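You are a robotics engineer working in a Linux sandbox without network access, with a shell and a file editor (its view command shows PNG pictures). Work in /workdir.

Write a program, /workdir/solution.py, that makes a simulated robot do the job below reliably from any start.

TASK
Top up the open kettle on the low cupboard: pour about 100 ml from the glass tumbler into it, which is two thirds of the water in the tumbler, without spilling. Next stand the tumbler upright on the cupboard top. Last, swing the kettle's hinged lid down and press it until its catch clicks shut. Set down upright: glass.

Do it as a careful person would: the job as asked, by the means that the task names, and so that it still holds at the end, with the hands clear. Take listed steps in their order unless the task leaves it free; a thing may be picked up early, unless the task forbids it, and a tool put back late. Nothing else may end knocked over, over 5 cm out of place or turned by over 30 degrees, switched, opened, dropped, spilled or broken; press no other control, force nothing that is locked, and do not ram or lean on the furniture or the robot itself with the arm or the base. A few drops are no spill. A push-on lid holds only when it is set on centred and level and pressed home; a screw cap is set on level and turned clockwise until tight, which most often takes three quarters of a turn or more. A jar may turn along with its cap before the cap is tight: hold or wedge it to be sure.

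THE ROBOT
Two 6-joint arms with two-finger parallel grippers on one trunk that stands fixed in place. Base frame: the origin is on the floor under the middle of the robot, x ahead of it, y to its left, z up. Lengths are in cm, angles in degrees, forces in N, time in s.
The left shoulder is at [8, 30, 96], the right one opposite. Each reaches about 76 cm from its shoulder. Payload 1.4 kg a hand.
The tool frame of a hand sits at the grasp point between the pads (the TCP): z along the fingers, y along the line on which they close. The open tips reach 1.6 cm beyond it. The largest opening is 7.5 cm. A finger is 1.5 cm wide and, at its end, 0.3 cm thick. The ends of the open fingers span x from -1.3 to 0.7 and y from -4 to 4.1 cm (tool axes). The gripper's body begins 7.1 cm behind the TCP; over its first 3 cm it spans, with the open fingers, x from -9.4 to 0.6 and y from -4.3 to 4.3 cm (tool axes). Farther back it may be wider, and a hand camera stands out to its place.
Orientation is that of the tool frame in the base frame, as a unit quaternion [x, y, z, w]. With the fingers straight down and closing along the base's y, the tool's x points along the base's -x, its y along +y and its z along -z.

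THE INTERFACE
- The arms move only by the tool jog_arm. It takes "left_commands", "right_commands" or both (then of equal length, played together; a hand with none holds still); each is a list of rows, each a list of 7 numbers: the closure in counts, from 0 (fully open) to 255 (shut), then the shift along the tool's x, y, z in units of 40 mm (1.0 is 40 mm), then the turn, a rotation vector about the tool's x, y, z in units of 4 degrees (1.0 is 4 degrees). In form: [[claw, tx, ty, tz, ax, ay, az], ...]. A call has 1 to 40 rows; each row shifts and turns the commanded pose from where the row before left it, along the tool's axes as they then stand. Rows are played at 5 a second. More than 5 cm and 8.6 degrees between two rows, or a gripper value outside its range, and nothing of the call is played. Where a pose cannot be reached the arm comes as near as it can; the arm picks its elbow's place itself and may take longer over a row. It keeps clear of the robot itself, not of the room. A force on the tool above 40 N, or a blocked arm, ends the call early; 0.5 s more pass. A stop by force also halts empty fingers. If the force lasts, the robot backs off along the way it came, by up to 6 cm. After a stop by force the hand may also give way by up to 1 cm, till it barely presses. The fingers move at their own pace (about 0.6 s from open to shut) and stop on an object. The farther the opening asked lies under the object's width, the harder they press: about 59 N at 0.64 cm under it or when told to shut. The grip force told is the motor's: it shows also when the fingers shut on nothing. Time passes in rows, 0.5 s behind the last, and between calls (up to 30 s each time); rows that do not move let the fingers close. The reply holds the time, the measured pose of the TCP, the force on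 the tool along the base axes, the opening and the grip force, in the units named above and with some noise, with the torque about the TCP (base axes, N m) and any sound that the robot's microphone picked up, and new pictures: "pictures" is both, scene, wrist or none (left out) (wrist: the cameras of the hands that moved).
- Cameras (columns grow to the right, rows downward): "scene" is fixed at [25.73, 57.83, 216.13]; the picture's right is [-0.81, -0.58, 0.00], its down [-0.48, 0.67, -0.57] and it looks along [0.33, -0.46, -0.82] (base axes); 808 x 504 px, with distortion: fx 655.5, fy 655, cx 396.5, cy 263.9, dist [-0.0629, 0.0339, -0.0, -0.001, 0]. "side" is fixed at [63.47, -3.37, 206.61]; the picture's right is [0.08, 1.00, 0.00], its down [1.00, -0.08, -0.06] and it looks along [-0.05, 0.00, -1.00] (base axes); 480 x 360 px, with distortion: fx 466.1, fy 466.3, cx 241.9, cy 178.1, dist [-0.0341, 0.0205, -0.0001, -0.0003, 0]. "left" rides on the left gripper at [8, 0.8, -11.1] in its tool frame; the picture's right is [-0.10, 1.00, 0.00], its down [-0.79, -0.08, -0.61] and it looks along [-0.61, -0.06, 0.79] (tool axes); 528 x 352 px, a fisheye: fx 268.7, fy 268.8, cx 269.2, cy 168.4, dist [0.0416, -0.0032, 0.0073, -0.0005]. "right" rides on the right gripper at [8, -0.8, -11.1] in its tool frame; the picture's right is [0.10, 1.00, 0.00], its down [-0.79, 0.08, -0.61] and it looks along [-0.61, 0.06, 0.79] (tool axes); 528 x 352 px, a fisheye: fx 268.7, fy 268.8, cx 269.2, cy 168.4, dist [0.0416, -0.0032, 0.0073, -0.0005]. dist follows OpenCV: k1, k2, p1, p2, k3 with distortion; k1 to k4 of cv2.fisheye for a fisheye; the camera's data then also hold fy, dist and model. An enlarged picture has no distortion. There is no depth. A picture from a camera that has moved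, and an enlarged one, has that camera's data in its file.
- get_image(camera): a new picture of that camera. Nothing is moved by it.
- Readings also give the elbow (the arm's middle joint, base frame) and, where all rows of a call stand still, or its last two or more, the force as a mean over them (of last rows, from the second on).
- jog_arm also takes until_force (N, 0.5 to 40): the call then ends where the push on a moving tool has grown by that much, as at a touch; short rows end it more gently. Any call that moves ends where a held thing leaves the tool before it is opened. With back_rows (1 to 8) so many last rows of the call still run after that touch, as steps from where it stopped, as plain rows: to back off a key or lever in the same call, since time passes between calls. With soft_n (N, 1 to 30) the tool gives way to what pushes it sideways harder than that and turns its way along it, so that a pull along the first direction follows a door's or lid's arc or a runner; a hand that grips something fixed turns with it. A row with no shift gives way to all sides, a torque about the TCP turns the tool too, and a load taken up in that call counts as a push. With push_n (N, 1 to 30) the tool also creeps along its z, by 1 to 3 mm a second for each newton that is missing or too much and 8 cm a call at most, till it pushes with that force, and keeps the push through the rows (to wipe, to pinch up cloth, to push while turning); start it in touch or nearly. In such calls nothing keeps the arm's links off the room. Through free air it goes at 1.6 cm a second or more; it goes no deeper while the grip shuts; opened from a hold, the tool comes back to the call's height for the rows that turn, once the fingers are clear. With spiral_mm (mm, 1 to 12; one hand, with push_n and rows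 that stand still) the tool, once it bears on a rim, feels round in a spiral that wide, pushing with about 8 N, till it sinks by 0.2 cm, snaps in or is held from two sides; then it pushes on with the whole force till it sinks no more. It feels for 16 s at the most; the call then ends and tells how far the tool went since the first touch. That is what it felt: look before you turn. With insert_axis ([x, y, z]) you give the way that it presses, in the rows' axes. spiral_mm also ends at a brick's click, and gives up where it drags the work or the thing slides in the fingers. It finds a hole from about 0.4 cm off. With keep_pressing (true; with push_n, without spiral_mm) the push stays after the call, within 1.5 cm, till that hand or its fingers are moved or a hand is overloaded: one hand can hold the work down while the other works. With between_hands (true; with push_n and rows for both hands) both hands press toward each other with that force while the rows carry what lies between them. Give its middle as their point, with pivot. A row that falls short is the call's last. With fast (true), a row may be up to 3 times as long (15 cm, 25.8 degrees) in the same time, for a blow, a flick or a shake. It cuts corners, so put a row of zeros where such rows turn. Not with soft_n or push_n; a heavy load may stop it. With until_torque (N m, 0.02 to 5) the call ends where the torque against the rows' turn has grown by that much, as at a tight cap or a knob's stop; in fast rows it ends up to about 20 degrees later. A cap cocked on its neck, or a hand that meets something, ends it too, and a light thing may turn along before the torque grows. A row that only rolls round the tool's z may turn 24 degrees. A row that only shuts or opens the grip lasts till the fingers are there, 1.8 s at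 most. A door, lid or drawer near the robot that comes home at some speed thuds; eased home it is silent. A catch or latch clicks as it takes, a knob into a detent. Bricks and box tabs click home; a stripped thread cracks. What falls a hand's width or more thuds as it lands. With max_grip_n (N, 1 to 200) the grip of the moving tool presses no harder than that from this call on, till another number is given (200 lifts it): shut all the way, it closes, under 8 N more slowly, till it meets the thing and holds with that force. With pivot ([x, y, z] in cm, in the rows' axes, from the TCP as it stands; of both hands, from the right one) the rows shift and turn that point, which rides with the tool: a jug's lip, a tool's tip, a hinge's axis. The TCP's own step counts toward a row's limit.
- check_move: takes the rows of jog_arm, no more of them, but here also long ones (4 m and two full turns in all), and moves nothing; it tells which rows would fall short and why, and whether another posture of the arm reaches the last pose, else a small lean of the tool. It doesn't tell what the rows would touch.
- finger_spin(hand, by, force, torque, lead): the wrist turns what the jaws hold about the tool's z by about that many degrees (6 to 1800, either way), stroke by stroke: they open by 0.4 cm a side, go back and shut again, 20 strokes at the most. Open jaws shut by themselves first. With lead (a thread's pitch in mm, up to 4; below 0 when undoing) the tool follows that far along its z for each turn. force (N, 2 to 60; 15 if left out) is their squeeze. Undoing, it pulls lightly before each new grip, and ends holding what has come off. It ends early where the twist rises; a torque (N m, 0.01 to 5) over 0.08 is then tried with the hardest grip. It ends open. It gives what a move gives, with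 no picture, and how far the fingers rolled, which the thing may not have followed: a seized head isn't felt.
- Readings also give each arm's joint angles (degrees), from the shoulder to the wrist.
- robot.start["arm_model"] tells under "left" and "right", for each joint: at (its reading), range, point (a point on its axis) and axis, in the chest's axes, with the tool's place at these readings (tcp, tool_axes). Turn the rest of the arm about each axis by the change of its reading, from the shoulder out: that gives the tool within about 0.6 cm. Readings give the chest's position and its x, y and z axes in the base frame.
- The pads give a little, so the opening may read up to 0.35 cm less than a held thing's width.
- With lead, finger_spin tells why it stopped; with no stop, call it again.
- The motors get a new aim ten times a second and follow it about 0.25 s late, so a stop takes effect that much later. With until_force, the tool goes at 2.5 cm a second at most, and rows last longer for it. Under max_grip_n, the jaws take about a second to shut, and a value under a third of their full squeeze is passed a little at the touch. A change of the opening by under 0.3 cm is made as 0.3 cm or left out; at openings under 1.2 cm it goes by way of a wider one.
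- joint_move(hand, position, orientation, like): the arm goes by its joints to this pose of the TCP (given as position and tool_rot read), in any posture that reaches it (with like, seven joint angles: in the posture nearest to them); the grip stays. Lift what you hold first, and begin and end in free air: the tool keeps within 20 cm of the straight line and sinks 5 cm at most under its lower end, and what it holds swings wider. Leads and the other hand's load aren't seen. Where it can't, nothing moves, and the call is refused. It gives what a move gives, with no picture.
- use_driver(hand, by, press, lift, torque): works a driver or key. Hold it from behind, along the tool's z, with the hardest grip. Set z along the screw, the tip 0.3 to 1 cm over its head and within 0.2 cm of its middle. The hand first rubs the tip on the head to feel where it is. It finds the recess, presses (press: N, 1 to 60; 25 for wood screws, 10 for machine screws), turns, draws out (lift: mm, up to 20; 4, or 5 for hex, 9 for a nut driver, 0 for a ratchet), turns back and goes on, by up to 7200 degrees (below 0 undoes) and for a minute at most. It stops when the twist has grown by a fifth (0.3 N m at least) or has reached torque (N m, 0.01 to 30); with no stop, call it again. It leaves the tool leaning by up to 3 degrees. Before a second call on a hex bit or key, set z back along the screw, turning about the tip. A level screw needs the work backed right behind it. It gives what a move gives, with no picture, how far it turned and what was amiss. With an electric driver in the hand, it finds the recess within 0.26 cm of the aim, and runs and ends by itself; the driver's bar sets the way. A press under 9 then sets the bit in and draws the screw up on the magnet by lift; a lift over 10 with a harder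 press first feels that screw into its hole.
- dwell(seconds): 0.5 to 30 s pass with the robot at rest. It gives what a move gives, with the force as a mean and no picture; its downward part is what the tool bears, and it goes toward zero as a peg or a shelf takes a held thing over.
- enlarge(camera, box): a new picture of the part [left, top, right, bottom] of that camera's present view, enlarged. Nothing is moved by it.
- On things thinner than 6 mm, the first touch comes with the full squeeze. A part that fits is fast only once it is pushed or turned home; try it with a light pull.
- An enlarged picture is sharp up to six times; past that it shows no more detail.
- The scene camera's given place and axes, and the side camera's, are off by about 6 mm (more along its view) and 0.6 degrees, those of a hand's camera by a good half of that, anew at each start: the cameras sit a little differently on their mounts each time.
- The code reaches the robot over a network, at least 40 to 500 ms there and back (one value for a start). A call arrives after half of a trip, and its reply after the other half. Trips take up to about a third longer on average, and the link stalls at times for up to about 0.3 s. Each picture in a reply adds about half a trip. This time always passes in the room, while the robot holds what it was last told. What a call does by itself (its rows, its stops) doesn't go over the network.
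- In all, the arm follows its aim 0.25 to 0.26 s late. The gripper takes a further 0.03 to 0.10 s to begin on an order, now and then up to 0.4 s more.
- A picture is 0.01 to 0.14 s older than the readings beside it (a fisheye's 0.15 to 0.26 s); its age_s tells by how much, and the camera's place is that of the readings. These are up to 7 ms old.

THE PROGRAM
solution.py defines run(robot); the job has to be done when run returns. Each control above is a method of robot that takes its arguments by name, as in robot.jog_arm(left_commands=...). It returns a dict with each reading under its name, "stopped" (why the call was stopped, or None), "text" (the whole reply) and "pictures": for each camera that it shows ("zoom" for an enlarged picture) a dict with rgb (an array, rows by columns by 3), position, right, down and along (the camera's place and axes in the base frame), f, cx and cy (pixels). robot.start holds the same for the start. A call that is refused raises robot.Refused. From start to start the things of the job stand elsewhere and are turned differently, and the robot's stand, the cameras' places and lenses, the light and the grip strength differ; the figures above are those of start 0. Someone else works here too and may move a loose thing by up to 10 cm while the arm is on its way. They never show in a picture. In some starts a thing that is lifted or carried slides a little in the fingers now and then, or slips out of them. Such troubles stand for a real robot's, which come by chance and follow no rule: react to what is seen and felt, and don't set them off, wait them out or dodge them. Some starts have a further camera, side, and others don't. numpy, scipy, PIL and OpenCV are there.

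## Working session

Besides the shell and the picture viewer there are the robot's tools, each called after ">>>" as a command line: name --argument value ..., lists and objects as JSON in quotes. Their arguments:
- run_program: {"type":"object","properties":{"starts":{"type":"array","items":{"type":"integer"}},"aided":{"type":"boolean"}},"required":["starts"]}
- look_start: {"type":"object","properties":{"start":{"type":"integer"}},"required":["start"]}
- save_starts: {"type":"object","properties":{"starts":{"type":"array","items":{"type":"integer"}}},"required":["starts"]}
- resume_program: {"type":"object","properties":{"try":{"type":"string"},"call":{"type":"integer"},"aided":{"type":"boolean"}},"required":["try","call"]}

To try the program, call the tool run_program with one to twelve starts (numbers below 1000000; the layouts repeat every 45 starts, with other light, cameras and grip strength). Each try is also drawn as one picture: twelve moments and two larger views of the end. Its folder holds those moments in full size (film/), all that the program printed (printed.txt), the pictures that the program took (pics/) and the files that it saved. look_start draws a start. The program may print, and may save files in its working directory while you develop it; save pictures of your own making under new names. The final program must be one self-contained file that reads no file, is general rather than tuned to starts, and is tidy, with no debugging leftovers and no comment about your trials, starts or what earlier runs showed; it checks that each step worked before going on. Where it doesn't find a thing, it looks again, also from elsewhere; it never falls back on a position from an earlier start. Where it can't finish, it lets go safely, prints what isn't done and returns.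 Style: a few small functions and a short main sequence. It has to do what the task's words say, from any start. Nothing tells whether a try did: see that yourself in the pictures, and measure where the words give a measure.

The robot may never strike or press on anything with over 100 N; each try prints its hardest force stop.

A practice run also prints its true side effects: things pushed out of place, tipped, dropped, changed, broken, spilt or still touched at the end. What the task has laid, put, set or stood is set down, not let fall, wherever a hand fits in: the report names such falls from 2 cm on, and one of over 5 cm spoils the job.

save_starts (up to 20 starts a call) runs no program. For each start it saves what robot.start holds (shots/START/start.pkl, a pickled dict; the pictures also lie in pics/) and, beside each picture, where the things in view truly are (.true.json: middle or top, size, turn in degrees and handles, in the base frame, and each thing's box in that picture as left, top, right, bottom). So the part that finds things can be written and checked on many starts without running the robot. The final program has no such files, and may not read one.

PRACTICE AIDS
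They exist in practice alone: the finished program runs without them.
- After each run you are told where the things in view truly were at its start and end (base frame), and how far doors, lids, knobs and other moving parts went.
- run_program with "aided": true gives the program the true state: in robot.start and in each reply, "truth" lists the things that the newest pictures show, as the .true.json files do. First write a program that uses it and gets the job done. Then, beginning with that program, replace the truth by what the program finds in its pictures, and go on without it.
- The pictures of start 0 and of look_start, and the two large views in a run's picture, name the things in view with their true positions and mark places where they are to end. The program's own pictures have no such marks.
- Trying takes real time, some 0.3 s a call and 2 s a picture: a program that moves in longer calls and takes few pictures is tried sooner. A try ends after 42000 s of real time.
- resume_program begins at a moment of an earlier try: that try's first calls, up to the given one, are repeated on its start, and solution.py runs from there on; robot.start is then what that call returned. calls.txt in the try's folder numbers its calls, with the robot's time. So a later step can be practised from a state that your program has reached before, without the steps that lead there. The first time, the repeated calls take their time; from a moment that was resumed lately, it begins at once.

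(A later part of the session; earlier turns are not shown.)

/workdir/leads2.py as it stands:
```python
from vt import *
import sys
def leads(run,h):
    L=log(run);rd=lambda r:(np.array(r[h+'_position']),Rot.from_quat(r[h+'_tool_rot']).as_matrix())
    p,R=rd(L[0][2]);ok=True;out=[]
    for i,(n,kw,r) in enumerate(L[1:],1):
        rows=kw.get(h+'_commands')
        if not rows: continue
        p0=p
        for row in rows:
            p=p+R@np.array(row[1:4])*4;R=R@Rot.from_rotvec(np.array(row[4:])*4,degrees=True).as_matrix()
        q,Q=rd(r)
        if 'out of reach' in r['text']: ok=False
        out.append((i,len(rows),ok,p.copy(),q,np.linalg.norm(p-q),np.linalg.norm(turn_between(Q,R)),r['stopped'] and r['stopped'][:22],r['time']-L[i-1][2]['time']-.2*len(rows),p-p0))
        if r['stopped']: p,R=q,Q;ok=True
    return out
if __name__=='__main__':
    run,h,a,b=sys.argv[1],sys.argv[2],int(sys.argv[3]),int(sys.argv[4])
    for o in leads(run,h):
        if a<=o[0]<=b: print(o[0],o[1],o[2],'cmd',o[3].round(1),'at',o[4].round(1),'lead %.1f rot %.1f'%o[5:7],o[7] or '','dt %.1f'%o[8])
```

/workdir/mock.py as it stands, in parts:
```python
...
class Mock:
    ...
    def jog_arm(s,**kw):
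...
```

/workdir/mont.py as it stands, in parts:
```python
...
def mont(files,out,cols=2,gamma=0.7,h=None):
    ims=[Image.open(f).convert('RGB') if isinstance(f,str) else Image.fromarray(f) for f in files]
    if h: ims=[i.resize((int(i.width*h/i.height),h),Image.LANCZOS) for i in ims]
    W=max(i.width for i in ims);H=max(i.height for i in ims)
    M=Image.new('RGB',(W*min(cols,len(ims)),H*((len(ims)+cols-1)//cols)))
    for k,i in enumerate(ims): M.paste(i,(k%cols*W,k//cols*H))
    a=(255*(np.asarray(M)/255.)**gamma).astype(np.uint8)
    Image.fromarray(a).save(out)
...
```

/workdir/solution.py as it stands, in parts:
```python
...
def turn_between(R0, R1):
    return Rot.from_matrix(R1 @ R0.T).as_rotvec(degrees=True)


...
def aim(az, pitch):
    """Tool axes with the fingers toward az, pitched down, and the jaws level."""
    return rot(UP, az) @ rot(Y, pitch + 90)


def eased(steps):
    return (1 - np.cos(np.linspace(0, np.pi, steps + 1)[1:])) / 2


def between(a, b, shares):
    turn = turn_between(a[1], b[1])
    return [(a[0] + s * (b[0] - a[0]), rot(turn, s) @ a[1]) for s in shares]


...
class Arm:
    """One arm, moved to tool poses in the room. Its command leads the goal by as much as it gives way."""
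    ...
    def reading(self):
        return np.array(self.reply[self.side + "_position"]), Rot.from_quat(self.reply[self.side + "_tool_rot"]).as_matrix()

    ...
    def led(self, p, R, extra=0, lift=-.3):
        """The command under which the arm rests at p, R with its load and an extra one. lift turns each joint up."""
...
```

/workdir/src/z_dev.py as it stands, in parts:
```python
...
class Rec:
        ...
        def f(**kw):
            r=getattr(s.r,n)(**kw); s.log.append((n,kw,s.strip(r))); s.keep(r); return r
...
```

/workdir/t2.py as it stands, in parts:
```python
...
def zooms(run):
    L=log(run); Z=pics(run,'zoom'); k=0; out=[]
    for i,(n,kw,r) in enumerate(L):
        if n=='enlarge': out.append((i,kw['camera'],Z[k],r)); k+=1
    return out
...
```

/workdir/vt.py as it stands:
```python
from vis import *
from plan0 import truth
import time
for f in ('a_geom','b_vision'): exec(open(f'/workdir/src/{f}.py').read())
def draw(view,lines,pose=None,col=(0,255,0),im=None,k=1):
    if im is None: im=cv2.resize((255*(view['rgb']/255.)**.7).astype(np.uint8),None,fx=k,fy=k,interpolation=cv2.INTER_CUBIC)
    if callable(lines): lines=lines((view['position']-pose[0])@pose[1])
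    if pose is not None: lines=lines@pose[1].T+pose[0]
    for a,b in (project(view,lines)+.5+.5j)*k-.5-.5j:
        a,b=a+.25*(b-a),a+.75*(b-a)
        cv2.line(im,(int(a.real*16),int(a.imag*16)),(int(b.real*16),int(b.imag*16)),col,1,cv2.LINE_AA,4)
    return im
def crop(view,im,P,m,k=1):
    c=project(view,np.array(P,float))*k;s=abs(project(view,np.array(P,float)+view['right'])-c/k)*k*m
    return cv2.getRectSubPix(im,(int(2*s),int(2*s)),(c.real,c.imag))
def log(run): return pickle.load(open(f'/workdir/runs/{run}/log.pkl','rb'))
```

```bash
cd /workdir && sed -i "s/r\['time'\]-L\[i-1\]\[2\]\['time'\]-.2\*len(rows)/r['time']-L[i-1][2].get('time',np.nan)-.2*len(rows)/" leads2.py && python3 leads2.py 021_start14 right 52 68; python3 leads2.py 021_start14 right 88 98; python3 leads2.py 021_start14 right 160 194;  python3 leads2.py 021_start24 left 28 38; grep -E '^ *(62|63|64|93|134|166)\b' runs/021_start14/calls.txt | cut -c1-200
```

```text
52 2 True cmd [58.5 12.8 86.9] at [58.2 13.  87.4] lead 0.6 rot 0.4  dt nan
53 7 True cmd [62.2 14.2 86.9] at [62.  14.4 87.6] lead 0.8 rot 0.9  dt 1.0
54 5 True cmd [62.1 14.2 84.9] at [62.3 14.3 86. ] lead 1.1 rot 1.1  dt 1.0
55 2 True cmd [61.7 14.1 84.4] at [61.8 14.2 85.2] lead 0.8 rot 0.8  dt 1.1
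56 2 True cmd [61.7 14.2 84.6] at [61.9 14.  85.1] lead 0.5 rot 0.3  dt 1.0
57 2 True cmd [61.6 14.4 84.9] at [61.8 14.1 85. ] lead 0.3 rot 0.2  dt 1.0
58 2 True cmd [61.7 14.5 85.3] at [61.7 14.2 85.2] lead 0.3 rot 0.3  dt 1.0
59 2 True cmd [61.7 14.5 85.5] at [61.8 14.2 85.3] lead 0.4 rot 0.4  dt 1.0
60 5 True cmd [61.7 14.5 85.5] at [61.7 14.4 85.4] lead 0.2 rot 0.4  dt 1.2
61 17 True cmd [62.2 15.  93.6] at [62.  14.6 88.5] lead 5.2 rot 7.7  dt 1.0
63 13 True cmd [62.5 15.  98.1] at [61.7 14.1 88.8] lead 9.4 rot 14.8 stopped in row 13 (rig dt nan
65 12 True cmd [61.9 14.1 88. ] at [62.  14.3 87.2] lead 0.8 rot 0.8  dt 1.0
67 12 True cmd [62.  14.  86.6] at [62.2 14.4 86.4] lead 0.5 rot 0.4  dt nan
68 14 True cmd [60.8 12.9 80.1] at [62.2 14.4 85.3] lead 5.6 rot 8.9  dt 1.1
88 7 True cmd [61.4 13.3 83.3] at [62.3 14.5 87.7] lead 4.7 rot 7.4  dt 1.0
89 2 True cmd [61.4 13.2 83. ] at [62.4 14.4 87.5] lead 4.7 rot 7.5  dt 1.0
90 5 True cmd [61.1 13.  81. ] at [62.4 14.  85.1] lead 4.4 rot 6.7  dt 1.1
91 2 True cmd [60.9 13.2 81.2] at [62.3 14.2 85.3] lead 4.4 rot 6.6  dt 1.0
92 5 True cmd [60.9 13.2 81.2] at [62.2 14.3 85.3] lead 4.4 rot 6.6  dt 1.3
93 17 True cmd [62.1 14.3 89.3] at [62.1 14.1 85.6] lead 3.7 rot 5.5 stopped in row 17 (rig dt 1.5
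95 12 True cmd [62.2 14.4 88.4] at [62.  14.1 85.9] lead 2.5 rot 3.2  dt 1.1
97 12 True cmd [62.7 14.3 85.8] at [62.9 14.6 85.8] lead 0.3 rot 0.4  dt nan
98 14 True cmd [61.9 13.5 79.1] at [62.9 14.5 85.4] lead 6.4 rot 9.8  dt 1.1
160 5 True cmd [63.  13.5 81.1] at [63.9 14.6 85.1] lead 4.2 rot 6.5  dt 1.1
161 2 True cmd [63.  13.7 81.6] at [64.  14.7 85.5] lead 4.2 rot 6.4  dt 1.0
162 2 True cmd [62.8 13.8 81.7] at [63.9 14.7 85.6] lead 4.2 rot 6.5  dt 1.0
163 5 True cmd [62.8 13.8 81.7] at [63.8 14.8 85.6] lead 4.1 rot 6.5  dt 1.3
164 17 True cmd [64.  14.8 89.9] at [63.9 14.7 87.7] lead 2.2 rot 2.0  dt 1.0
166 13 True cmd [64.3 15.1 94.9] at [64.1 14.9 92.8] lead 2.1 rot 1.8  dt nan
168 12 True cmd [55.9 15.2 95. ] at [55.6 14.8 93.1] lead 2.0 rot 1.5  dt nan
169 21 True cmd [ 57.2 -12.6 111.5] at [ 55.8 -13.6 108. ] lead 3.8 rot 3.2  dt 1.1
170 13 True cmd [ 69.2 -12.6 110.9] at [ 67.8 -13.6 108.8] lead 2.7 rot 3.3  dt 1.0
172 19 True cmd [ 70.6 -12.2 110.6] at [ 68.9 -13.7 108.4] lead 3.1 rot 3.6  dt nan
173 12 True cmd [ 70.3 -12.3 110. ] at [ 68.7 -13.6 107.8] lead 3.0 rot 3.7  dt 1.0
176 12 True cmd [ 70.5 -12.2 108.7] at [ 68.7 -13.4 106.8] lead 2.9 rot 3.7  dt nan
179 13 True cmd [ 70.8 -11.7 108.7] at [ 69.1 -13.  106.7] lead 3.0 rot 3.6  dt nan
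180 25 True cmd [ 70.7 -11.7 109. ] at [ 69.5 -12.5 105.9] lead 3.4 rot 3.6  dt 1.1
181 12 True cmd [ 70.4 -11.7 109.7] at [ 69.2 -12.6 108.1] lead 2.2 rot 3.2  dt 1.0
183 13 True cmd [ 57.4 -11.7 110.5] at [ 56.2 -12.9 108.5] lead 2.6 rot 3.1  dt nan
184 21 True cmd [55.6 14.8 88.1] at [55.9 15.1 88.9] lead 0.8 rot 2.1  dt 1.1
185 12 True cmd [64.5 14.8 87.8] at [64.5 15.3 88.6] lead 0.9 rot 1.3  dt 1.0
187 12 True cmd [64.4 14.7 86.3] at [64.5 15.3 86.9] lead 0.8 rot 1.0  dt nan
188 12 True cmd [64.6 14.6 86.6] at [64.9 15.3 87.5] lead 1.2 rot 1.3  dt 1.0
189 12 True cmd [64.6 14.5 86.3] at [64.9 15.2 87.5] lead 1.5 rot 1.7  dt 1.0
190 12 True cmd [64.5 14.3 86.1] at [64.5 14.8 85.9] lead 0.5 rot 1.2  dt 1.1
191 13 True cmd [64.9 14.7 87.1] at [65.  15.2 87.6] lead 0.8 rot 1.0  dt 1.0
192 12 True cmd [64.7 14.6 86.8] at [64.8 15.  86.8] lead 0.5 rot 0.5  dt 1.0
193 14 True cmd [63.9 13.9 81.4] at [64.7 15.  85.6] lead 4.4 rot 6.6  dt 1.0
194 5 True cmd [63.9 13.9 81.4] at [64.8 15.  85.7] lead 4.5 rot 6.8  dt 1.2
28 2 True cmd [75.2 17.8 85.1] at [75.1 17.9 84.5] lead 0.6 rot 0.8  dt 0.6
29 2 True cmd [75.  17.8 84.9] at [74.8 18.  84. ] lead 1.0 rot 1.3  dt 0.7
30 2 True cmd [75.2 17.9 85.1] at [75.  18.  84.5] lead 0.6 rot 0.8  dt 0.6
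31 5 True cmd [75.2 17.9 85.1] at [75.1 18.  84.5] lead 0.6 rot 1.0  dt 0.8
32 16 True cmd [76.7 17.6 92.2] at [75.  18.1 87.2] lead 5.4 rot 8.0  dt 0.7
34 13 True cmd [62.  17.6 91.4] at [58.2 18.6 85.4] lead 7.1 rot 11.1 stopped in row 13 (lef dt nan
36 12 True cmd [63.9 15.9 87.1] at [64.3 16.  87.7] lead 0.8 rot 0.6  dt 0.6
38 12 True cmd [64.  16.3 86.1] at [64.6 16.2 86.1] lead 0.7 rot 1.1  dt nan
62 128.4 s enlarge
63 133.0 s jog_arm
64 134.5 s dwell
93 200.1 s jog_arm
134 289.1 s jog_arm
166 363.5 s jog_arm
```

```bash
cd /workdir && python3 - <<'E'
from vt import *
import glob,os,re
from leads2 import leads
import leads2
for d in sorted(glob.glob('runs/0*')):
    run=os.path.basename(d)
    if not os.path.exists(d+'/log.pkl'): continue
    try: L=log(run)
    except Exception as e: continue
    for h in('left','right'):
        try: O=leads(run,h)
        except Exception as e: print(run,'err');continue
        first=True;mx=0
        for k,o in enumerate(O):
            if o[7]:
                r=L[o[0]][2]
                print(run,h[0],o[0],'rows',o[1],o[7][8:18],'first' if first and o[2] else '-','lead after %.1f rot %.1f'%o[5:7],'dcmd',o[9].round(1),'max ok before %.1f'%mx,'blocked' in r['stopped'])
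                first=False
            elif first and o[2]: mx=max(mx,o[5])
        if first and mx>5: print(run,h[0],'no stop; max lead %.1f'%mx)
E
```

```text
007_start0 r no stop; max lead 6.6
011_start0 r 27 rows 4 in row 4 ( - lead after 7.1 rot 19.0 dcmd [-1.4 -0.3 -2.5] max ok before 0.5 True
015_start0 l no stop; max lead 6.2
015_start0 r no stop; max lead 7.3
015_start14 l no stop; max lead 6.0
015_start14 r 68 rows 3 in row 3 ( first lead after 8.6 rot 12.1 dcmd [0.1 0.1 1.2] max ok before 7.0 True
015_start14 r 116 rows 6 in row 6 ( - lead after 62.8 rot 50.1 dcmd [-3.4  1.   1.5] max ok before 7.0 True
015_start14 r 207 rows 6 in row 6 ( - lead after 61.4 rot 51.4 dcmd [-0.2 -0.2  6. ] max ok before 7.0 True
015_start24 r no stop; max lead 7.9
015_start6 l no stop; max lead 5.0
015_start6 r no stop; max lead 6.7
016_start1 l no stop; max lead 5.8
016_start1 r no stop; max lead 6.9
016_start11 l no stop; max lead 6.2
016_start14 l no stop; max lead 5.7
016_start14 r 104 rows 8 in row 8 ( first lead after 10.5 rot 15.4 dcmd [0.3 0.1 3.8] max ok before 6.6 True
018_start14 r 68 rows 15 in row 15  first lead after 7.0 rot 10.7 dcmd [0.5 0.5 8.3] max ok before 1.8 True
018_start24 l 37 rows 6 in row 6 ( - lead after 13.4 rot 24.8 dcmd [-2.5  0.5 -3.4] max ok before 1.4 True
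018_start7 r 85 rows 7 in row 7 ( first lead after 0.5 rot 0.3 dcmd [-4.9  0.1 -0.4] max ok before 5.5 False
021_start14 r 63 rows 13 in row 13  first lead after 9.4 rot 14.8 dcmd [0.3 0.  4.5] max ok before 5.2 True
021_start14 r 93 rows 17 in row 17  - lead after 3.7 rot 5.5 dcmd [1.1 1.1 8.1] max ok before 5.2 True
021_start14 r 134 rows 13 in row 13  - lead after 6.6 rot 4.6 dcmd [0.4 0.4 5. ] max ok before 5.2 True
021_start24 l 34 rows 13 in row 13  first lead after 7.1 rot 11.1 dcmd [-14.7  -0.1  -0.9] max ok before 5.4 True
021_start24 r no stop; max lead 6.1
```

```bash
cd /workdir && cat > exp_block.py <<'E'

def run(robot):
    arm=Arm(robot,'right'); arm.claw=255; arm.load=3.8
    p0=np.array([62.,14.6,101.]); R0=aim(20,-4)
    def sync(p):
        c=arm.led(p,R0)
        arm.reply=robot.joint_move(hand='right',position=list(map(float,c[0])),orientation=list(map(float,Rot.from_matrix(c[1]).as_quat())),like=arm.reply['right_joint angles'])
        arm.command=c; show('sync')
    def show(tag):
        p,R=arm.reading(); r=arm.reply
        print(tag,'t',r['time'],'lead',np.round(arm.command[0]-p,1),'rot %.1f'%np.linalg.norm(turn_between(R,arm.command[1])),'z %.1f'%p[2],(r['stopped'] or '')[:18], 'OOR' if 'out of reach' in r['text'] else '')
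    def play(tag,commands):
        rows=[[255,*map(float,np.r_[(p-q)@Q,turn_between(Q,R)@Q]/4)] for (q,Q),(p,R) in zip([arm.command]+commands,commands)]
        arm.reply=robot.jog_arm(right_commands=rows); arm.command=commands[-1]; show(tag+'/%d'%len(rows))
        if arm.reply['stopped']: sync(p0)
    def mv(tag,dz,n,lift=None,back=6,still=0,dx=0):
        p=p0+[dx,0,dz]; end=arm.led(p,R0)
        if lift is None: c=between(arm.command,end,eased(n))
        else:
            over=arm.led(p,R0,lift=lift); c=between(arm.command,over,eased(n))+between(over,end,eased(back))
        play(tag,c+[end]*still)
    arm.command=arm.led(*arm.reading())
    play('up',between(arm.command,arm.led(p0,R0),eased(20)))
    sync(p0)
    for tag,kw in (('slow',dict(n=14)),('fast',dict(n=4)),('slow+still',dict(n=10,still=12)),('dith',dict(n=7,lift=1)),('dith+2',dict(n=7,lift=1,still=2)),('dith+12',dict(n=7,lift=1,still=12)),('dithslow',dict(n=12,lift=1,back=12)),('dith.4',dict(n=7,lift=.4)),('dith2',dict(n=9,lift=2,back=9))):
        mv(tag,5,**kw)
        mv(' down',0,n=8)
    mv('in',0,7,lift=1,dx=-14); mv('out',0,12,dx=0); mv('in',0,7,dx=-14); mv('out',0,12,lift=1,dx=0)
E
cat src/[a-e]_*.py exp_block.py | grep -v '#DEV' > solution.py
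```

```text
(no output)
```

>>> resume_program --try "021_start14" --call 61

```text
start 14: the program ran to its end; ended at 238 s after 39 calls; force stops 0; side effects: brush glass is still touched; picture: runs/022_start14/film.png
truly, at the start (base frame, cm): brush glass middle [66.7, 26.2, 85.0], turned -45.0 degrees; kettle middle [72.0, -1.9, 89.8], turned 90.0 degrees; low cupboard top top [79.8, 0.0, 80.0], turned -90.0 degrees; kettle lid middle [71.9, 0.3, 105.6], turned to 81.9 degrees (shut 0.0, open 82.0); kettle base middle [83.0, -25.2, 81.1], turned -90.0 degrees
truly, at the end (base frame, cm): brush glass middle [63.1, 14.7, 100.8], turned -56.0 degrees; kettle middle [72.0, -1.9, 89.8], turned 90.0 degrees; low cupboard top top [79.8, 0.0, 80.0], turned -90.0 degrees; kettle lid middle [71.9, 0.3, 105.6], turned to 81.9 degrees (shut 0.0, open 82.0); kettle switch middle [81.7, 0.5, 82.2], turned to -0.0 degrees (shut 0.0, open 14.0); egg middle [89.0, 10.4, 82.8], turned -165.0 degrees; egg bowl middle [88.5, 8.0, 83.4], turned 0.0 degrees; egg middle [88.8, 6.2, 82.8], turned -126.0 degrees; soap pump middle [93.8, 29.0, 102.5], slid to -0.0 (shut 0.0, open 1.3); kettle base plug middle [98.8, -13.0, 95.0], turned -90.0 degrees
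truly, parts that move: kettle lid turns from 0 (shut) to 82 (open) degrees: 81.9 at the start, 81.9 to 81.9 on the way, 81.9 at the end; kettle switch turns from 0 (shut) to 14 (open) degrees: -0 at the start, -0 to -0 on the way, -0 at the end; soap pump slides from 0 (shut) to 13 (open) mm: -0 at the start, -0 to -0 on the way, -0 at the end; left low cupboard door turns from 0 (shut) to 108 (open) degrees: 0 at the start, 0 to 0 on the way, 0 at the end
up/20 t 133.4 lead [ 0.4  0.5 10.8] rot 16.0 z 94.8 stopped in row 20  
sync t 134.6 lead [0.1 0.3 8.8] rot 12.1 z 96.8  
sync t 135.8 lead [0.  0.2 8.4] rot 11.5 z 97.2  
slow/14 t 140.2 lead [ 0.   0.3 11.5] rot 16.5 z 99.1 stopped in row 14  
sync t 141.5 lead [-0.   0.2  5.1] rot 8.4 z 100.5  
 down/8 t 144.7 lead [0.3 0.5 9. ] rot 15.2 z 96.6 stopped in row 8 ( 
sync t 146.0 lead [0.  0.2 6.8] rot 10.2 z 98.8  
fast/4 t 148.3 lead [ 0.1  0.4 11.1] rot 16.4 z 99.5 stopped in row 4 ( 
sync t 149.7 lead [-0.   0.2  4.6] rot 7.9 z 101.0  
 down/8 t 152.8 lead [0.3 0.5 8.4] rot 14.7 z 97.1 stopped in row 8 ( 
sync t 154.1 lead [0.1 0.2 6.5] rot 10.1 z 99.1  
slow+still/22 t 160.0 lead [ 0.   0.3 11.3] rot 16.8 z 99.3 stopped in row 22  
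sync t 161.3 lead [-0.1  0.1  4.8] rot 8.2 z 100.8  
 down/8 t 164.0 lead [0.  0.1 4.9] rot 8.2 z 100.7  
dith/13 t 167.6 lead [-0.2 -0.1  5.2] rot 7.5 z 105.4  
 down/8 t 170.3 lead [0.1 0.2 4.8] rot 8.0 z 100.8  
dith+2/15 t 174.8 lead [0.  0.2 9.3] rot 14.8 z 101.3 stopped in row 15  
sync t 176.1 lead [-0.   0.1  4.7] rot 8.3 z 100.9  
 down/8 t 179.2 lead [0.4 0.5 8.6] rot 15.3 z 97.0 stopped in row 8 ( 
sync t 180.5 lead [0.  0.1 6.2] rot 9.5 z 99.3  
dith+12/25 t 187.0 lead [-0.1  0.1  9.5] rot 15.0 z 101.2 stopped in row 25  
sync t 188.4 lead [0.  0.1 4.7] rot 8.4 z 100.9  
 down/8 t 191.5 lead [0.4 0.5 8.7] rot 15.4 z 96.9 stopped in row 8 ( 
sync t 192.8 lead [0.1 0.1 6.4] rot 9.8 z 99.2  
dithslow/24 t 199.1 lead [-0.   0.1  9.4] rot 14.9 z 101.2 stopped in row 24  
sync t 200.4 lead [0.1 0.1 4.7] rot 8.1 z 100.9  
 down/8 t 203.5 lead [0.4 0.5 8.6] rot 15.0 z 97.0 stopped in row 8 ( 
sync t 204.8 lead [-0.   0.3  6.4] rot 9.9 z 99.2  
dith.4/13 t 209.0 lead [ 0.1  0.2 10.1] rot 15.6 z 100.5 stopped in row 13  
sync t 210.4 lead [0.  0.1 4.7] rot 8.2 z 100.9  
 down/8 t 213.4 lead [0.4 0.5 8.8] rot 15.3 z 96.8 stopped in row 8 ( 
sync t 214.7 lead [0.1 0.1 6.6] rot 10.0 z 99.0  
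dith2/18 t 219.4 lead [-0.   0.1  4.3] rot 7.3 z 106.3  
 down/8 t 222.5 lead [0.4 0.5 8.3] rot 15.2 z 97.3 stopped in row 8 ( 
sync t 223.9 lead [0.1 0.2 5.9] rot 9.4 z 99.7  
in/13 t 227.5 lead [0.  0.2 4.2] rot 7.1 z 100.4  
out/12 t 230.9 lead [0.4 0.  5. ] rot 7.9 z 100.6  
in/7 t 233.3 lead [-0.1  0.2  5.8] rot 9.5 z 98.8  
out/18 t 238.0 lead [ 0.3 -0.1  4.1] rot 7.3 z 101.5
```

```bash
cd /workdir && python3 - <<'E'
from vt import *
import glob,os,re
from leads2 import leads
for d in sorted(glob.glob('runs/0*')):
    run=os.path.basename(d)
    if not os.path.exists(d+'/log.pkl') or run[:3] in('008','009','010','011','012','013','014','019','020','017'): continue
    try: L=log(run)
    except Exception as e: continue
    for h in('left','right'):
        try: O=leads(run,h)
        except Exception as e: continue
        ok=[]
        for o in O:
            if o[7] or not o[2]: break
            if o[6]>7.5: ok.append(o)
        if ok: print(run,h[0],len(ok),' | '.join('%d/%d %.1f %.1f'%(o[0],o[1],o[5],o[6]) for o in sorted(ok,key=lambda o:-o[6])[:7]))
E
python3 leads2.py 015_start14 right 55 69; python3 leads2.py 016_start14 right 95 105;
```

```text
007_start0 r 11 59/3 5.9 10.2 | 61/2 6.2 10.1 | 60/2 5.9 9.8 | 62/2 6.0 9.6 | 63/2 6.0 9.6 | 51/17 6.6 9.6 | 52/2 6.6 9.6
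015_start0 l 5 29/3 6.2 8.9 | 28/3 6.1 8.2 | 33/2 4.9 8.2 | 31/8 5.1 8.1 | 32/2 4.8 8.1
015_start0 r 18 67/2 7.3 10.7 | 68/2 7.2 10.6 | 66/3 6.9 10.0 | 72/5 5.9 9.4 | 73/18 5.5 9.3 | 65/3 6.6 9.2 | 70/6 6.5 9.2
015_start14 l 6 31/2 6.0 8.8 | 147/2 5.7 8.7 | 32/2 5.7 8.5 | 34/12 5.7 8.4 | 30/3 5.7 8.1 | 146/3 5.5 8.1
015_start14 r 2 67/3 7.0 9.3 | 65/3 5.9 7.5
015_start24 r 17 88/2 7.9 11.3 | 87/2 7.9 11.2 | 86/3 7.7 10.6 | 92/5 6.8 10.3 | 85/3 7.2 9.8 | 90/6 7.1 9.4 | 106/2 5.7 9.3
015_start6 l 3 29/2 5.0 8.2 | 28/3 5.0 8.1 | 26/3 4.9 7.6
015_start6 r 9 68/2 6.7 10.2 | 67/3 6.7 10.1 | 66/3 6.2 9.2 | 70/6 6.0 9.0 | 85/3 4.8 9.0 | 72/7 4.8 8.7 | 84/2 4.7 8.6
016_start1 l 2 37/4 5.0 8.3 | 34/6 5.8 8.2
016_start1 r 16 75/8 6.9 9.9 | 77/5 5.9 9.7 | 78/17 5.1 9.0 | 80/3 4.7 8.8 | 72/9 6.1 8.5 | 95/2 4.9 8.4 | 96/2 5.0 8.3
016_start11 l 3 29/6 6.2 8.5 | 32/5 5.3 8.5 | 34/3 4.1 7.6
016_start14 l 2 57/7 5.5 8.5 | 54/6 5.7 8.1
016_start14 r 2 101/9 6.6 8.8 | 100/7 5.4 8.1
018_start7 r 2 80/17 5.5 7.9 | 83/11 5.2 7.9
021_start14 r 1 61/17 5.2 7.7
021_start24 l 1 32/16 5.4 8.0
021_start24 r 8 102/12 5.6 9.4 | 94/14 6.1 9.0 | 101/12 5.4 8.9 | 100/20 5.0 8.6 | 96/13 5.1 8.5 | 108/12 4.1 8.2 | 105/12 4.1 7.8
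55 2 True cmd [58.4 12.9 86.9] at [58.3 13.  87.5] lead 0.6 rot 1.0  dt 1.0
57 2 True cmd [58.5 13.  87. ] at [58.3 13.  87.5] lead 0.5 rot 0.7  dt nan
58 6 True cmd [62.3 14.3 87. ] at [62.1 14.5 87.7] lead 0.7 rot 1.3  dt 1.0
59 5 True cmd [62.1 14.3 85. ] at [62.2 14.4 86.1] lead 1.2 rot 1.0  dt 1.0
60 2 True cmd [61.8 14.3 84.5] at [62.  14.3 85.2] lead 0.8 rot 0.5  dt 1.0
61 2 True cmd [61.7 14.4 84.7] at [62.  14.4 85.4] lead 0.8 rot 0.6  dt 1.0
63 5 True cmd [61.7 14.4 84.7] at [61.9 14.6 85.4] lead 0.8 rot 0.8  dt nan
64 7 True cmd [62.2 14.8 90. ] at [61.8 14.4 85.8] lead 4.3 rot 6.2  dt 1.0
65 3 True cmd [62.2 14.8 91.7] at [61.7 14.3 85.9] lead 5.9 rot 7.5  dt 1.0
67 3 True cmd [62.3 14.9 93. ] at [61.7 14.3 86.1] lead 7.0 rot 9.3  dt nan
68 3 True cmd [62.4 15.  94.2] at [61.7 14.1 85.6] lead 8.6 rot 12.1 stopped in row 3 (righ dt 1.6
69 5 True cmd [61.7 14.1 85.6] at [61.7 14.1 85.7] lead 0.0 rot 0.2  dt 1.2
95 2 True cmd [63.  14.5 85.4] at [63.1 14.4 85.3] lead 0.2 rot 0.5  dt 1.0
96 2 True cmd [63.  14.6 85.6] at [63.1 14.4 85.3] lead 0.4 rot 0.5  dt 1.0
97 2 True cmd [63.  14.6 85.8] at [63.  14.4 85.4] lead 0.5 rot 0.5  dt 1.2
99 5 True cmd [63.  14.6 85.8] at [62.9 14.5 85.4] lead 0.5 rot 0.5  dt nan
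100 7 True cmd [63.5 15.1 91. ] at [63.  14.5 85.6] lead 5.4 rot 8.1  dt 1.0
101 9 True cmd [63.4 14.9 95.1] at [62.9 14.5 88.5] lead 6.6 rot 8.8  dt 1.0
104 8 True cmd [63.6 15.  98.9] at [62.7 14.  88.4] lead 10.5 rot 15.4 stopped in row 8 (righ dt nan
105 8 True cmd [63.7 15.1 94.4] at [63.6 14.9 93.9] lead 0.5 rot 0.9  dt 1.1
```

```bash
cd /workdir && python3 - <<'E'
s=open('exp_block.py').read()
s=s.replace("def play(tag,commands):","def play(tag,commands,**kw):").replace("robot.jog_arm(right_commands=rows)","robot.jog_arm(right_commands=rows,**OPT)")
s=s[:s.index("    arm.command=arm.led(*arm.reading())")]
s+='''    OPT={}
    arm.command=arm.led(*arm.reading())
    play('up',between(arm.command,arm.led(p0,R0),eased(20)))
    sync(p0)
    for opt in (dict(soft_n=30),dict(fast=True),dict(until_torque=5),dict(until_force=40),dict(max_grip_n=200)):
        OPT=opt; print(opt)
        mv('slow',5,n=14); mv(' down',0,n=8); mv(' still',0,n=3)
    OPT={}
    for rows in (2,8):
        mv('dith2',0,n=9,lift=2,back=9)
        for k in range(1,9):
            mv('inc',.4*k,n=rows)
            if abs(arm.command[0][2]-arm.led(p0,R0)[0][2])<.01: break
'''
open('exp_block2.py','w').write(s)
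E
cat src/[a-e]_*.py exp_block2.py | grep -v '#DEV' > solution.py
```

```text
(no output)
```

>>> resume_program --try "021_start14" --call 61

```text
start 14: the program ran to its end; ended at 227 s after 43 calls; force stops 0; side effects: brush glass is still touched; picture: runs/023_start14/film.png
truly, at the start (base frame, cm): brush glass middle [66.7, 26.2, 85.0], turned -45.0 degrees; kettle middle [72.0, -1.9, 89.8], turned 90.0 degrees; low cupboard top top [79.8, 0.0, 80.0], turned -90.0 degrees; kettle lid middle [71.9, 0.3, 105.6], turned to 81.9 degrees (shut 0.0, open 82.0); kettle base middle [83.0, -25.2, 81.1], turned -90.0 degrees
truly, at the end (base frame, cm): brush glass middle [63.4, 14.2, 98.4], turned -56.0 degrees; kettle middle [72.0, -1.9, 89.8], turned 90.0 degrees; low cupboard top top [79.8, 0.0, 80.0], turned -90.0 degrees; kettle lid middle [71.9, 0.3, 105.6], turned to 81.9 degrees (shut 0.0, open 82.0); kettle switch middle [81.7, 0.5, 82.2], turned to -0.0 degrees (shut 0.0, open 14.0); egg middle [89.0, 10.4, 82.8], turned -165.0 degrees; egg bowl middle [88.5, 8.0, 83.4], turned 0.0 degrees; egg middle [88.8, 6.2, 82.8], turned -126.0 degrees; soap pump middle [93.8, 29.0, 102.5], slid to -0.0 (shut 0.0, open 1.3); kettle base plug middle [98.8, -13.0, 95.0], turned -90.0 degrees
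truly, parts that move: kettle lid turns from 0 (shut) to 82 (open) degrees: 81.9 at the start, 81.9 to 81.9 on the way, 81.9 at the end; kettle switch turns from 0 (shut) to 14 (open) degrees: -0 at the start, -0 to -0 on the way, -0 at the end; soap pump slides from 0 (shut) to 13 (open) mm: -0 at the start, -0 to -0 on the way, -0 at the end; left low cupboard door turns from 0 (shut) to 108 (open) degrees: 0 at the start, 0 to 0 on the way, 0 at the end
ft_n': 30}
slow/14 t 140.2 lead [-0.   0.2 11.4] rot 16.6 z 99.2 stopped in row 14  
sync t 141.5 lead [-0.1  0.2  5.3] rot 8.8 z 100.3  
 down/8 t 144.7 lead [0.3 0.5 9.2] rot 15.8 z 96.4 stopped in row 8 ( 
sync t 146.0 lead [0.  0.1 6.9] rot 10.2 z 98.7  
 still/3 t 148.1 lead [ 0.4  0.5 10.7] rot 16.8 z 94.9 stopped in row 3 ( 
sync t 149.4 lead [0.  0.3 8.4] rot 11.6 z 97.2  
{'fast': True}
slow/14 t 153.7 lead [ 0.   0.2 11.4] rot 16.7 z 99.2 stopped in row 14  
sync t 154.9 lead [-0.   0.2  5. ] rot 8.7 z 100.6  
 down/8 t 158.0 lead [0.3 0.5 8.9] rot 15.5 z 96.7 stopped in row 8 ( 
sync t 159.3 lead [0.1 0.2 6.8] rot 10.4 z 98.8  
 still/3 t 161.4 lead [ 0.5  0.6 10.6] rot 17.1 z 95.0 stopped in row 3 ( 
sync t 162.8 lead [0.1 0.2 8.1] rot 11.3 z 97.5  
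{'until_torque': 5}
slow/14 t 167.1 lead [-0.   0.1 11.4] rot 16.5 z 99.2 stopped in row 14  
sync t 168.3 lead [-0.   0.1  5.4] rot 8.9 z 100.2  
 down/8 t 171.4 lead [0.4 0.5 9.5] rot 15.8 z 96.1 stopped in row 8 ( 
sync t 172.7 lead [0.  0.2 7.2] rot 10.6 z 98.4  
 still/3 t 174.9 lead [ 0.5  0.6 11.1] rot 17.4 z 94.5 stopped in row 3 ( 
sync t 176.1 lead [0.2 0.1 8.7] rot 12.1 z 96.9  
{'until_force': 40}
slow/14 t 180.5 lead [ 0.1  0.1 11.6] rot 16.8 z 99.0 stopped in row 14  
sync t 181.8 lead [-0.   0.1  5.2] rot 8.7 z 100.3  
 down/8 t 184.8 lead [0.3 0.5 9.1] rot 15.7 z 96.5 stopped in row 8 ( 
sync t 186.1 lead [0.1 0.1 7. ] rot 10.5 z 98.6  
 still/3 t 188.2 lead [ 0.5  0.6 10.8] rot 17.2 z 94.8 stopped in row 3 ( 
sync t 189.6 lead [0.1 0.1 8.3] rot 11.4 z 97.3  
{'max_grip_n': 200}
slow/14 t 193.9 lead [ 0.1  0.2 11. ] rot 16.3 z 99.6 stopped in row 14  
sync t 195.3 lead [0.  0.  4.6] rot 8.0 z 101.0  
 down/8 t 198.4 lead [0.3 0.4 8.5] rot 14.9 z 97.0 stopped in row 8 ( 
sync t 199.7 lead [0.1 0.1 6.5] rot 10.1 z 99.1  
 still/3 t 201.8 lead [ 0.5  0.5 10.3] rot 16.7 z 95.3 stopped in row 3 ( 
sync t 203.1 lead [0.2 0.1 8. ] rot 11.4 z 97.6  
dith2/18 t 207.7 lead [0.  0.1 4.5] rot 7.6 z 101.1  
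inc/2 t 209.2 lead [0.1 0.1 5.1] rot 8.1 z 100.8  
inc/2 t 210.6 lead [0.1 0.1 5.7] rot 8.7 z 100.7  
inc/2 t 212.0 lead [0.1 0.1 6.3] rot 9.2 z 100.5  
inc/2 t 213.9 lead [ 0.4  0.4 10.2] rot 15.8 z 97.0 stopped in row 2 ( 
sync t 215.2 lead [0.  0.1 6. ] rot 9.4 z 99.6  
dith2/18 t 219.8 lead [0.1 0.1 4.4] rot 7.4 z 101.2  
inc/8 t 222.5 lead [0.1 0.1 4.9] rot 7.6 z 101.1  
inc/8 t 225.7 lead [0.4 0.5 9.2] rot 14.8 z 97.2 stopped in row 8 ( 
sync t 227.0 lead [0.1 0.2 6.5] rot 10.1 z 99.1
```

```bash
cd /workdir && python3 - <<'E'
from vt import *
from leads2 import leads
for run,h,a,b in (('015_start24','right',84,95),('015_start0','right',64,74),('015_start14','right',64,68),('021_start24','right',92,106),('021_start24','left',32,34),('021_start14','right',61,63),('021_start14','right',164,181),('016_start1','right',72,80)):
    L=log(run);print(run,h)
    for o in leads(run,h):
        if a<=o[0]<=b:
            r=L[o[0]][2]
            print('  ',o[0],o[1],'lead %.1f rot %.1f'%o[5:7],'z %.1f'%o[4][2],'F',r[h+'_contact_force'],'T',r[h+'_ft_torque'],o[7] or '')
E
```

```text
015_start24 right
   85 3 lead 7.2 rot 9.8 z 83.2 F [4.3, 5.7, -8.2] T [-0.02, -0.02, -0.03] 
   86 3 lead 7.7 rot 10.6 z 83.7 F [6.2, 5.6, -10.9] T [-0.07, 0.02, 0.03] 
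   87 2 lead 7.9 rot 11.2 z 84.0 F [6.2, 6.1, -10.4] T [-0.14, 0.07, -0.04] 
   88 2 lead 7.9 rot 11.3 z 84.4 F [1.7, 2.0, -8.5] T [-0.05, 0.02, 0.02] 
   90 6 lead 7.1 rot 9.4 z 91.2 F [4.6, 5.4, -7.5] T [0.0, -0.06, 0.01] 
   92 5 lead 6.8 rot 10.3 z 91.0 F [5.7, 5.4, -7.0] T [-0.07, 0.13, 0.06] 
   93 16 lead 4.8 rot 8.4 z 108.6 F [0.1, 0.5, -8.5] T [-0.03, -0.13, -0.03] 
   94 9 lead 4.3 rot 7.3 z 110.0 F [-12.9, -1.7, -5.1] T [-0.01, -0.01, -0.01] 
   95 4 lead 3.6 rot 6.9 z 108.7 F [1.8, 0.9, -1.7] T [-0.01, 0.04, -0.03] 
015_start0 right
   65 3 lead 6.6 rot 9.2 z 84.2 F [3.3, 2.7, -9.5] T [0.1, -0.06, 0.05] 
   66 3 lead 6.9 rot 10.0 z 85.0 F [-1.0, -0.9, -6.5] T [0.04, 0.01, 0.02] 
   67 2 lead 7.3 rot 10.7 z 85.1 F [0.8, -0.8, -6.8] T [-0.02, 0.0, 0.03] 
   68 2 lead 7.2 rot 10.6 z 85.5 F [0.7, 0.7, -3.6] T [-0.09, 0.1, 0.01] 
   70 6 lead 6.5 rot 9.2 z 92.2 F [3.4, 3.1, -7.7] T [0.06, -0.08, 0.01] 
   72 5 lead 5.9 rot 9.4 z 92.1 F [7.4, 6.6, -9.0] T [-0.07, 0.07, 0.07] 
   73 18 lead 5.5 rot 9.3 z 108.9 F [0.3, 0.8, -6.3] T [-0.01, 0.02, -0.07] 
   74 7 lead 4.9 rot 8.2 z 110.1 F [-6.0, -0.5, -4.7] T [0.02, -0.07, -0.05] 
015_start14 right
   64 7 lead 4.3 rot 6.2 z 85.8 F [3.6, 2.8, -3.9] T [0.03, -0.03, 0.0] 
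   65 3 lead 5.9 rot 7.5 z 85.9 F [6.4, 5.3, -8.3] T [0.04, -0.07, 0.06] 
   67 3 lead 7.0 rot 9.3 z 86.1 F [2.5, 2.4, -9.0] T [0.18, -0.14, 0.01] 
   68 3 lead 8.6 rot 12.1 z 85.6 F [0.6, 0.7, -1.1] T [-0.02, 0.07, -0.02] stopped in row 3 (righ
021_start24 right
   92 17 lead 4.2 rot 5.5 z 86.3 F [6.5, 6.2, -0.2] T [0.09, -0.08, -0.02] 
   94 14 lead 6.1 rot 9.0 z 90.0 F [2.5, 2.2, -3.5] T [0.03, -0.04, 0.01] 
   96 13 lead 5.1 rot 8.5 z 90.1 F [0.6, -0.9, -3.4] T [0.06, -0.05, 0.03] 
   97 21 lead 3.1 rot 6.3 z 108.0 F [0.4, 0.9, -1.8] T [-0.01, -0.01, 0.03] 
   98 16 lead 3.8 rot 6.6 z 108.2 F [-2.7, 0.1, -2.4] T [0.0, -0.05, 0.0] 
   100 20 lead 5.0 rot 8.6 z 105.7 F [4.9, 0.1, -2.8] T [0.09, 0.0, 0.01] 
   101 12 lead 5.4 rot 8.9 z 106.3 F [7.5, 0.5, -2.2] T [0.07, 0.08, 0.02] 
   102 12 lead 5.6 rot 9.4 z 106.6 F [-3.5, -0.5, -6.1] T [0.08, -0.05, 0.05] 
   105 12 lead 4.1 rot 7.8 z 105.1 F [-4.2, -0.5, -1.3] T [0.03, 0.07, 0.03] 
   106 12 lead 3.9 rot 7.7 z 104.4 F [-0.7, 0.6, -2.0] T [0.02, -0.01, 0.05] 
021_start24 left
   32 16 lead 5.4 rot 8.0 z 87.2 F [-8.3, 1.5, -4.0] T [-0.01, -0.06, -0.07] 
   34 13 lead 7.1 rot 11.1 z 85.4 F [-7.0, 1.9, -3.8] T [-0.05, -0.19, -0.03] stopped in row 13 (lef
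021_start14 right
   61 17 lead 5.2 rot 7.7 z 88.5 F [2.9, 2.8, -5.8] T [0.05, -0.02, 0.03] 
   63 13 lead 9.4 rot 14.8 z 88.8 F [0.4, 1.2, -1.7] T [0.06, -0.04, 0.0] stopped in row 13 (rig
021_start14 right
   164 17 lead 2.2 rot 2.0 z 87.7 F [6.6, 6.5, -7.2] T [-0.04, 0.0, -0.02] 
   166 13 lead 2.1 rot 1.8 z 92.8 F [8.2, 6.7, -6.7] T [0.0, -0.03, -0.01] 
   168 12 lead 2.0 rot 1.5 z 93.1 F [1.0, 1.4, -5.0] T [0.04, -0.04, 0.03] 
   169 21 lead 3.8 rot 3.2 z 108.0 F [-0.6, 0.6, -4.0] T [0.04, -0.1, -0.01] 
   170 13 lead 2.7 rot 3.3 z 108.8 F [-1.3, 0.2, -1.8] T [0.03, -0.05, -0.02] 
   172 19 lead 3.1 rot 3.6 z 108.5 F [-10.3, -3.1, -4.7] T [0.02, -0.14, -0.01] 
   173 12 lead 3.0 rot 3.7 z 107.8 F [-1.0, -1.1, -3.6] T [0.05, -0.08, 0.02] 
   176 12 lead 2.9 rot 3.7 z 106.8 F [-0.2, -1.2, -2.5] T [0.01, -0.02, 0.05] 
   179 13 lead 3.0 rot 3.6 z 106.7 F [-2.5, 0.2, -2.4] T [-0.02, -0.03, 0.0] 
   180 25 lead 3.4 rot 3.6 z 105.9 F [4.2, 1.5, -3.1] T [-0.03, 0.02, -0.01] 
   181 12 lead 2.2 rot 3.2 z 108.1 F [4.9, 1.1, -2.1] T [0.05, -0.03, -0.02] 
016_start1 right
   72 9 lead 6.1 rot 8.5 z 87.3 F [4.1, 2.5, -6.8] T [0.07, -0.02, 0.05] 
   75 8 lead 6.9 rot 9.9 z 91.4 F [1.1, 0.0, -6.8] T [0.01, 0.02, 0.01] 
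   77 5 lead 5.9 rot 9.7 z 91.9 F [6.1, 6.1, -9.1] T [0.02, 0.06, 0.07] 
   78 17 lead 5.1 rot 9.0 z 108.2 F [-1.7, 0.6, -7.5] T [-0.02, -0.1, -0.06] 
   79 5 lead 4.6 rot 8.2 z 109.1 F [-5.7, -0.6, -5.1] T [-0.05, -0.05, -0.04] 
   80 3 lead 4.7 rot 8.8 z 108.3 F [-3.1, -0.2, -2.1] T [-0.08, 0.14, -0.03] 
```

```bash
cd /workdir && cat t2.py mont.py | head -40; python3 - <<'E'
from t2 import *
from mont import mont
import cv2
Z=list(zooms('021_start24'))
print([(z[0],z[1]) for z in Z if z[0]>80])
E
ls runs/021_start24/pics | tail -20
```

```text
from vt import *
from multiprocessing import Pool
def zooms(run):
    L=log(run); Z=pics(run,'zoom'); k=0; out=[]
    for i,(n,kw,r) in enumerate(L):
        if n=='enlarge': out.append((i,kw['camera'],Z[k],r)); k+=1
    return out
def one(a):
    run,i,cam,f,r=a
    v=load(f); L=log(run)
    j=max(k for k in range(i) if L[k][0]=='jog_arm'); rr=L[j][2]
    if rr[cam+'_grip_width']<7.2: return None
    p=np.array(rr[cam+'_position']);R=Rot.from_quat(rr[cam+'_tool_rot']).as_matrix()
    k=max(k for k in range(i+1) if any(t['name']=='brush glass' for t in L[k][2].get('truth') or []))
    g=np.array([t for t in L[k][2]['truth'] if t['name']=='brush glass'][0]['centre'])-5*UP
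    o=lambda e: glass_outline(e,6.4)
    (g2,R2),s=fit(v,o,(g,np.eye(3)),5,[4.5,4.5,3,6,6,0])
    h=heading(azimuth(R[:,2]));l=np.cross(UP,h)
    fs=[fit(v,o,(g2+d,R2),5,[1.8,1.8,1.5,3,3,0])[1] for d in (6*l,-6*l,6*h,-5*h,4*l+4*h,-4*l+4*h)]
    return f'{run[-7:]} {i} {cam} d{np.linalg.norm(g2+5.5*UP-p):.0f} true {s:.2f} false {np.round(fs,2)}'
if __name__=='__main__':
    A=[(run,*z) for run in ('015_start0','015_start6','015_start14') for z in zooms(run) if z[1] in('left','right')][:24]
    print('\n'.join(x for x in Pool(2).map(one,A) if x))
import sys
from PIL import Image
import numpy as np
def mont(files,out,cols=2,gamma=0.7,h=None):
    ims=[Image.open(f).convert('RGB') if isinstance(f,str) else Image.fromarray(f) for f in files]
    if h: ims=[i.resize((int(i.width*h/i.height),h),Image.LANCZOS) for i in ims]
    W=max(i.width for i in ims);H=max(i.height for i in ims)
    M=Image.new('RGB',(W*min(cols,len(ims)),H*((len(ims)+cols-1)//cols)))
    for k,i in enumerate(ims): M.paste(i,(k%cols*W,k//cols*H))
    a=(255*(np.asarray(M)/255.)**gamma).astype(np.uint8)
    Image.fromarray(a).save(out)
if __name__=='__main__':
    mont(sys.argv[4:],'/workdir/pics/m.png',int(sys.argv[1]),float(sys.argv[2]),int(sys.argv[3]) or None)
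[(81, 'right'), (82, 'scene'), (86, 'right'), (93, 'right'), (95, 'scene'), (99, 'right'), (104, 'right')]
098_zoom.json
098_zoom.png
101_zoom.json
101_zoom.png
102_zoom.json
102_zoom.png
107_zoom.json
107_zoom.png
115_zoom.json
115_zoom.png
118_zoom.json
118_zoom.png
123_zoom.json
123_zoom.png
128_right.json
128_right.png
129_zoom.json
129_zoom.png
133_right.json
133_right.png
```

```bash
cd /workdir && python3 - <<'E'
from t2 import *
from mont import mont
Z={z[0]:z[2] for z in zooms('021_start24')}
print(Z[93])
fs=[Z[i] for i in (86,93,95,99,104)]
fs=[f if f.endswith('png') else f+'.png' for f in fs]
mont(fs+['runs/021_start24/pics/133_right.png'],'pics/m.png',3,.7,330)
E
```

```text
/workdir/runs/021_start24/pics/115_zoom.png
```

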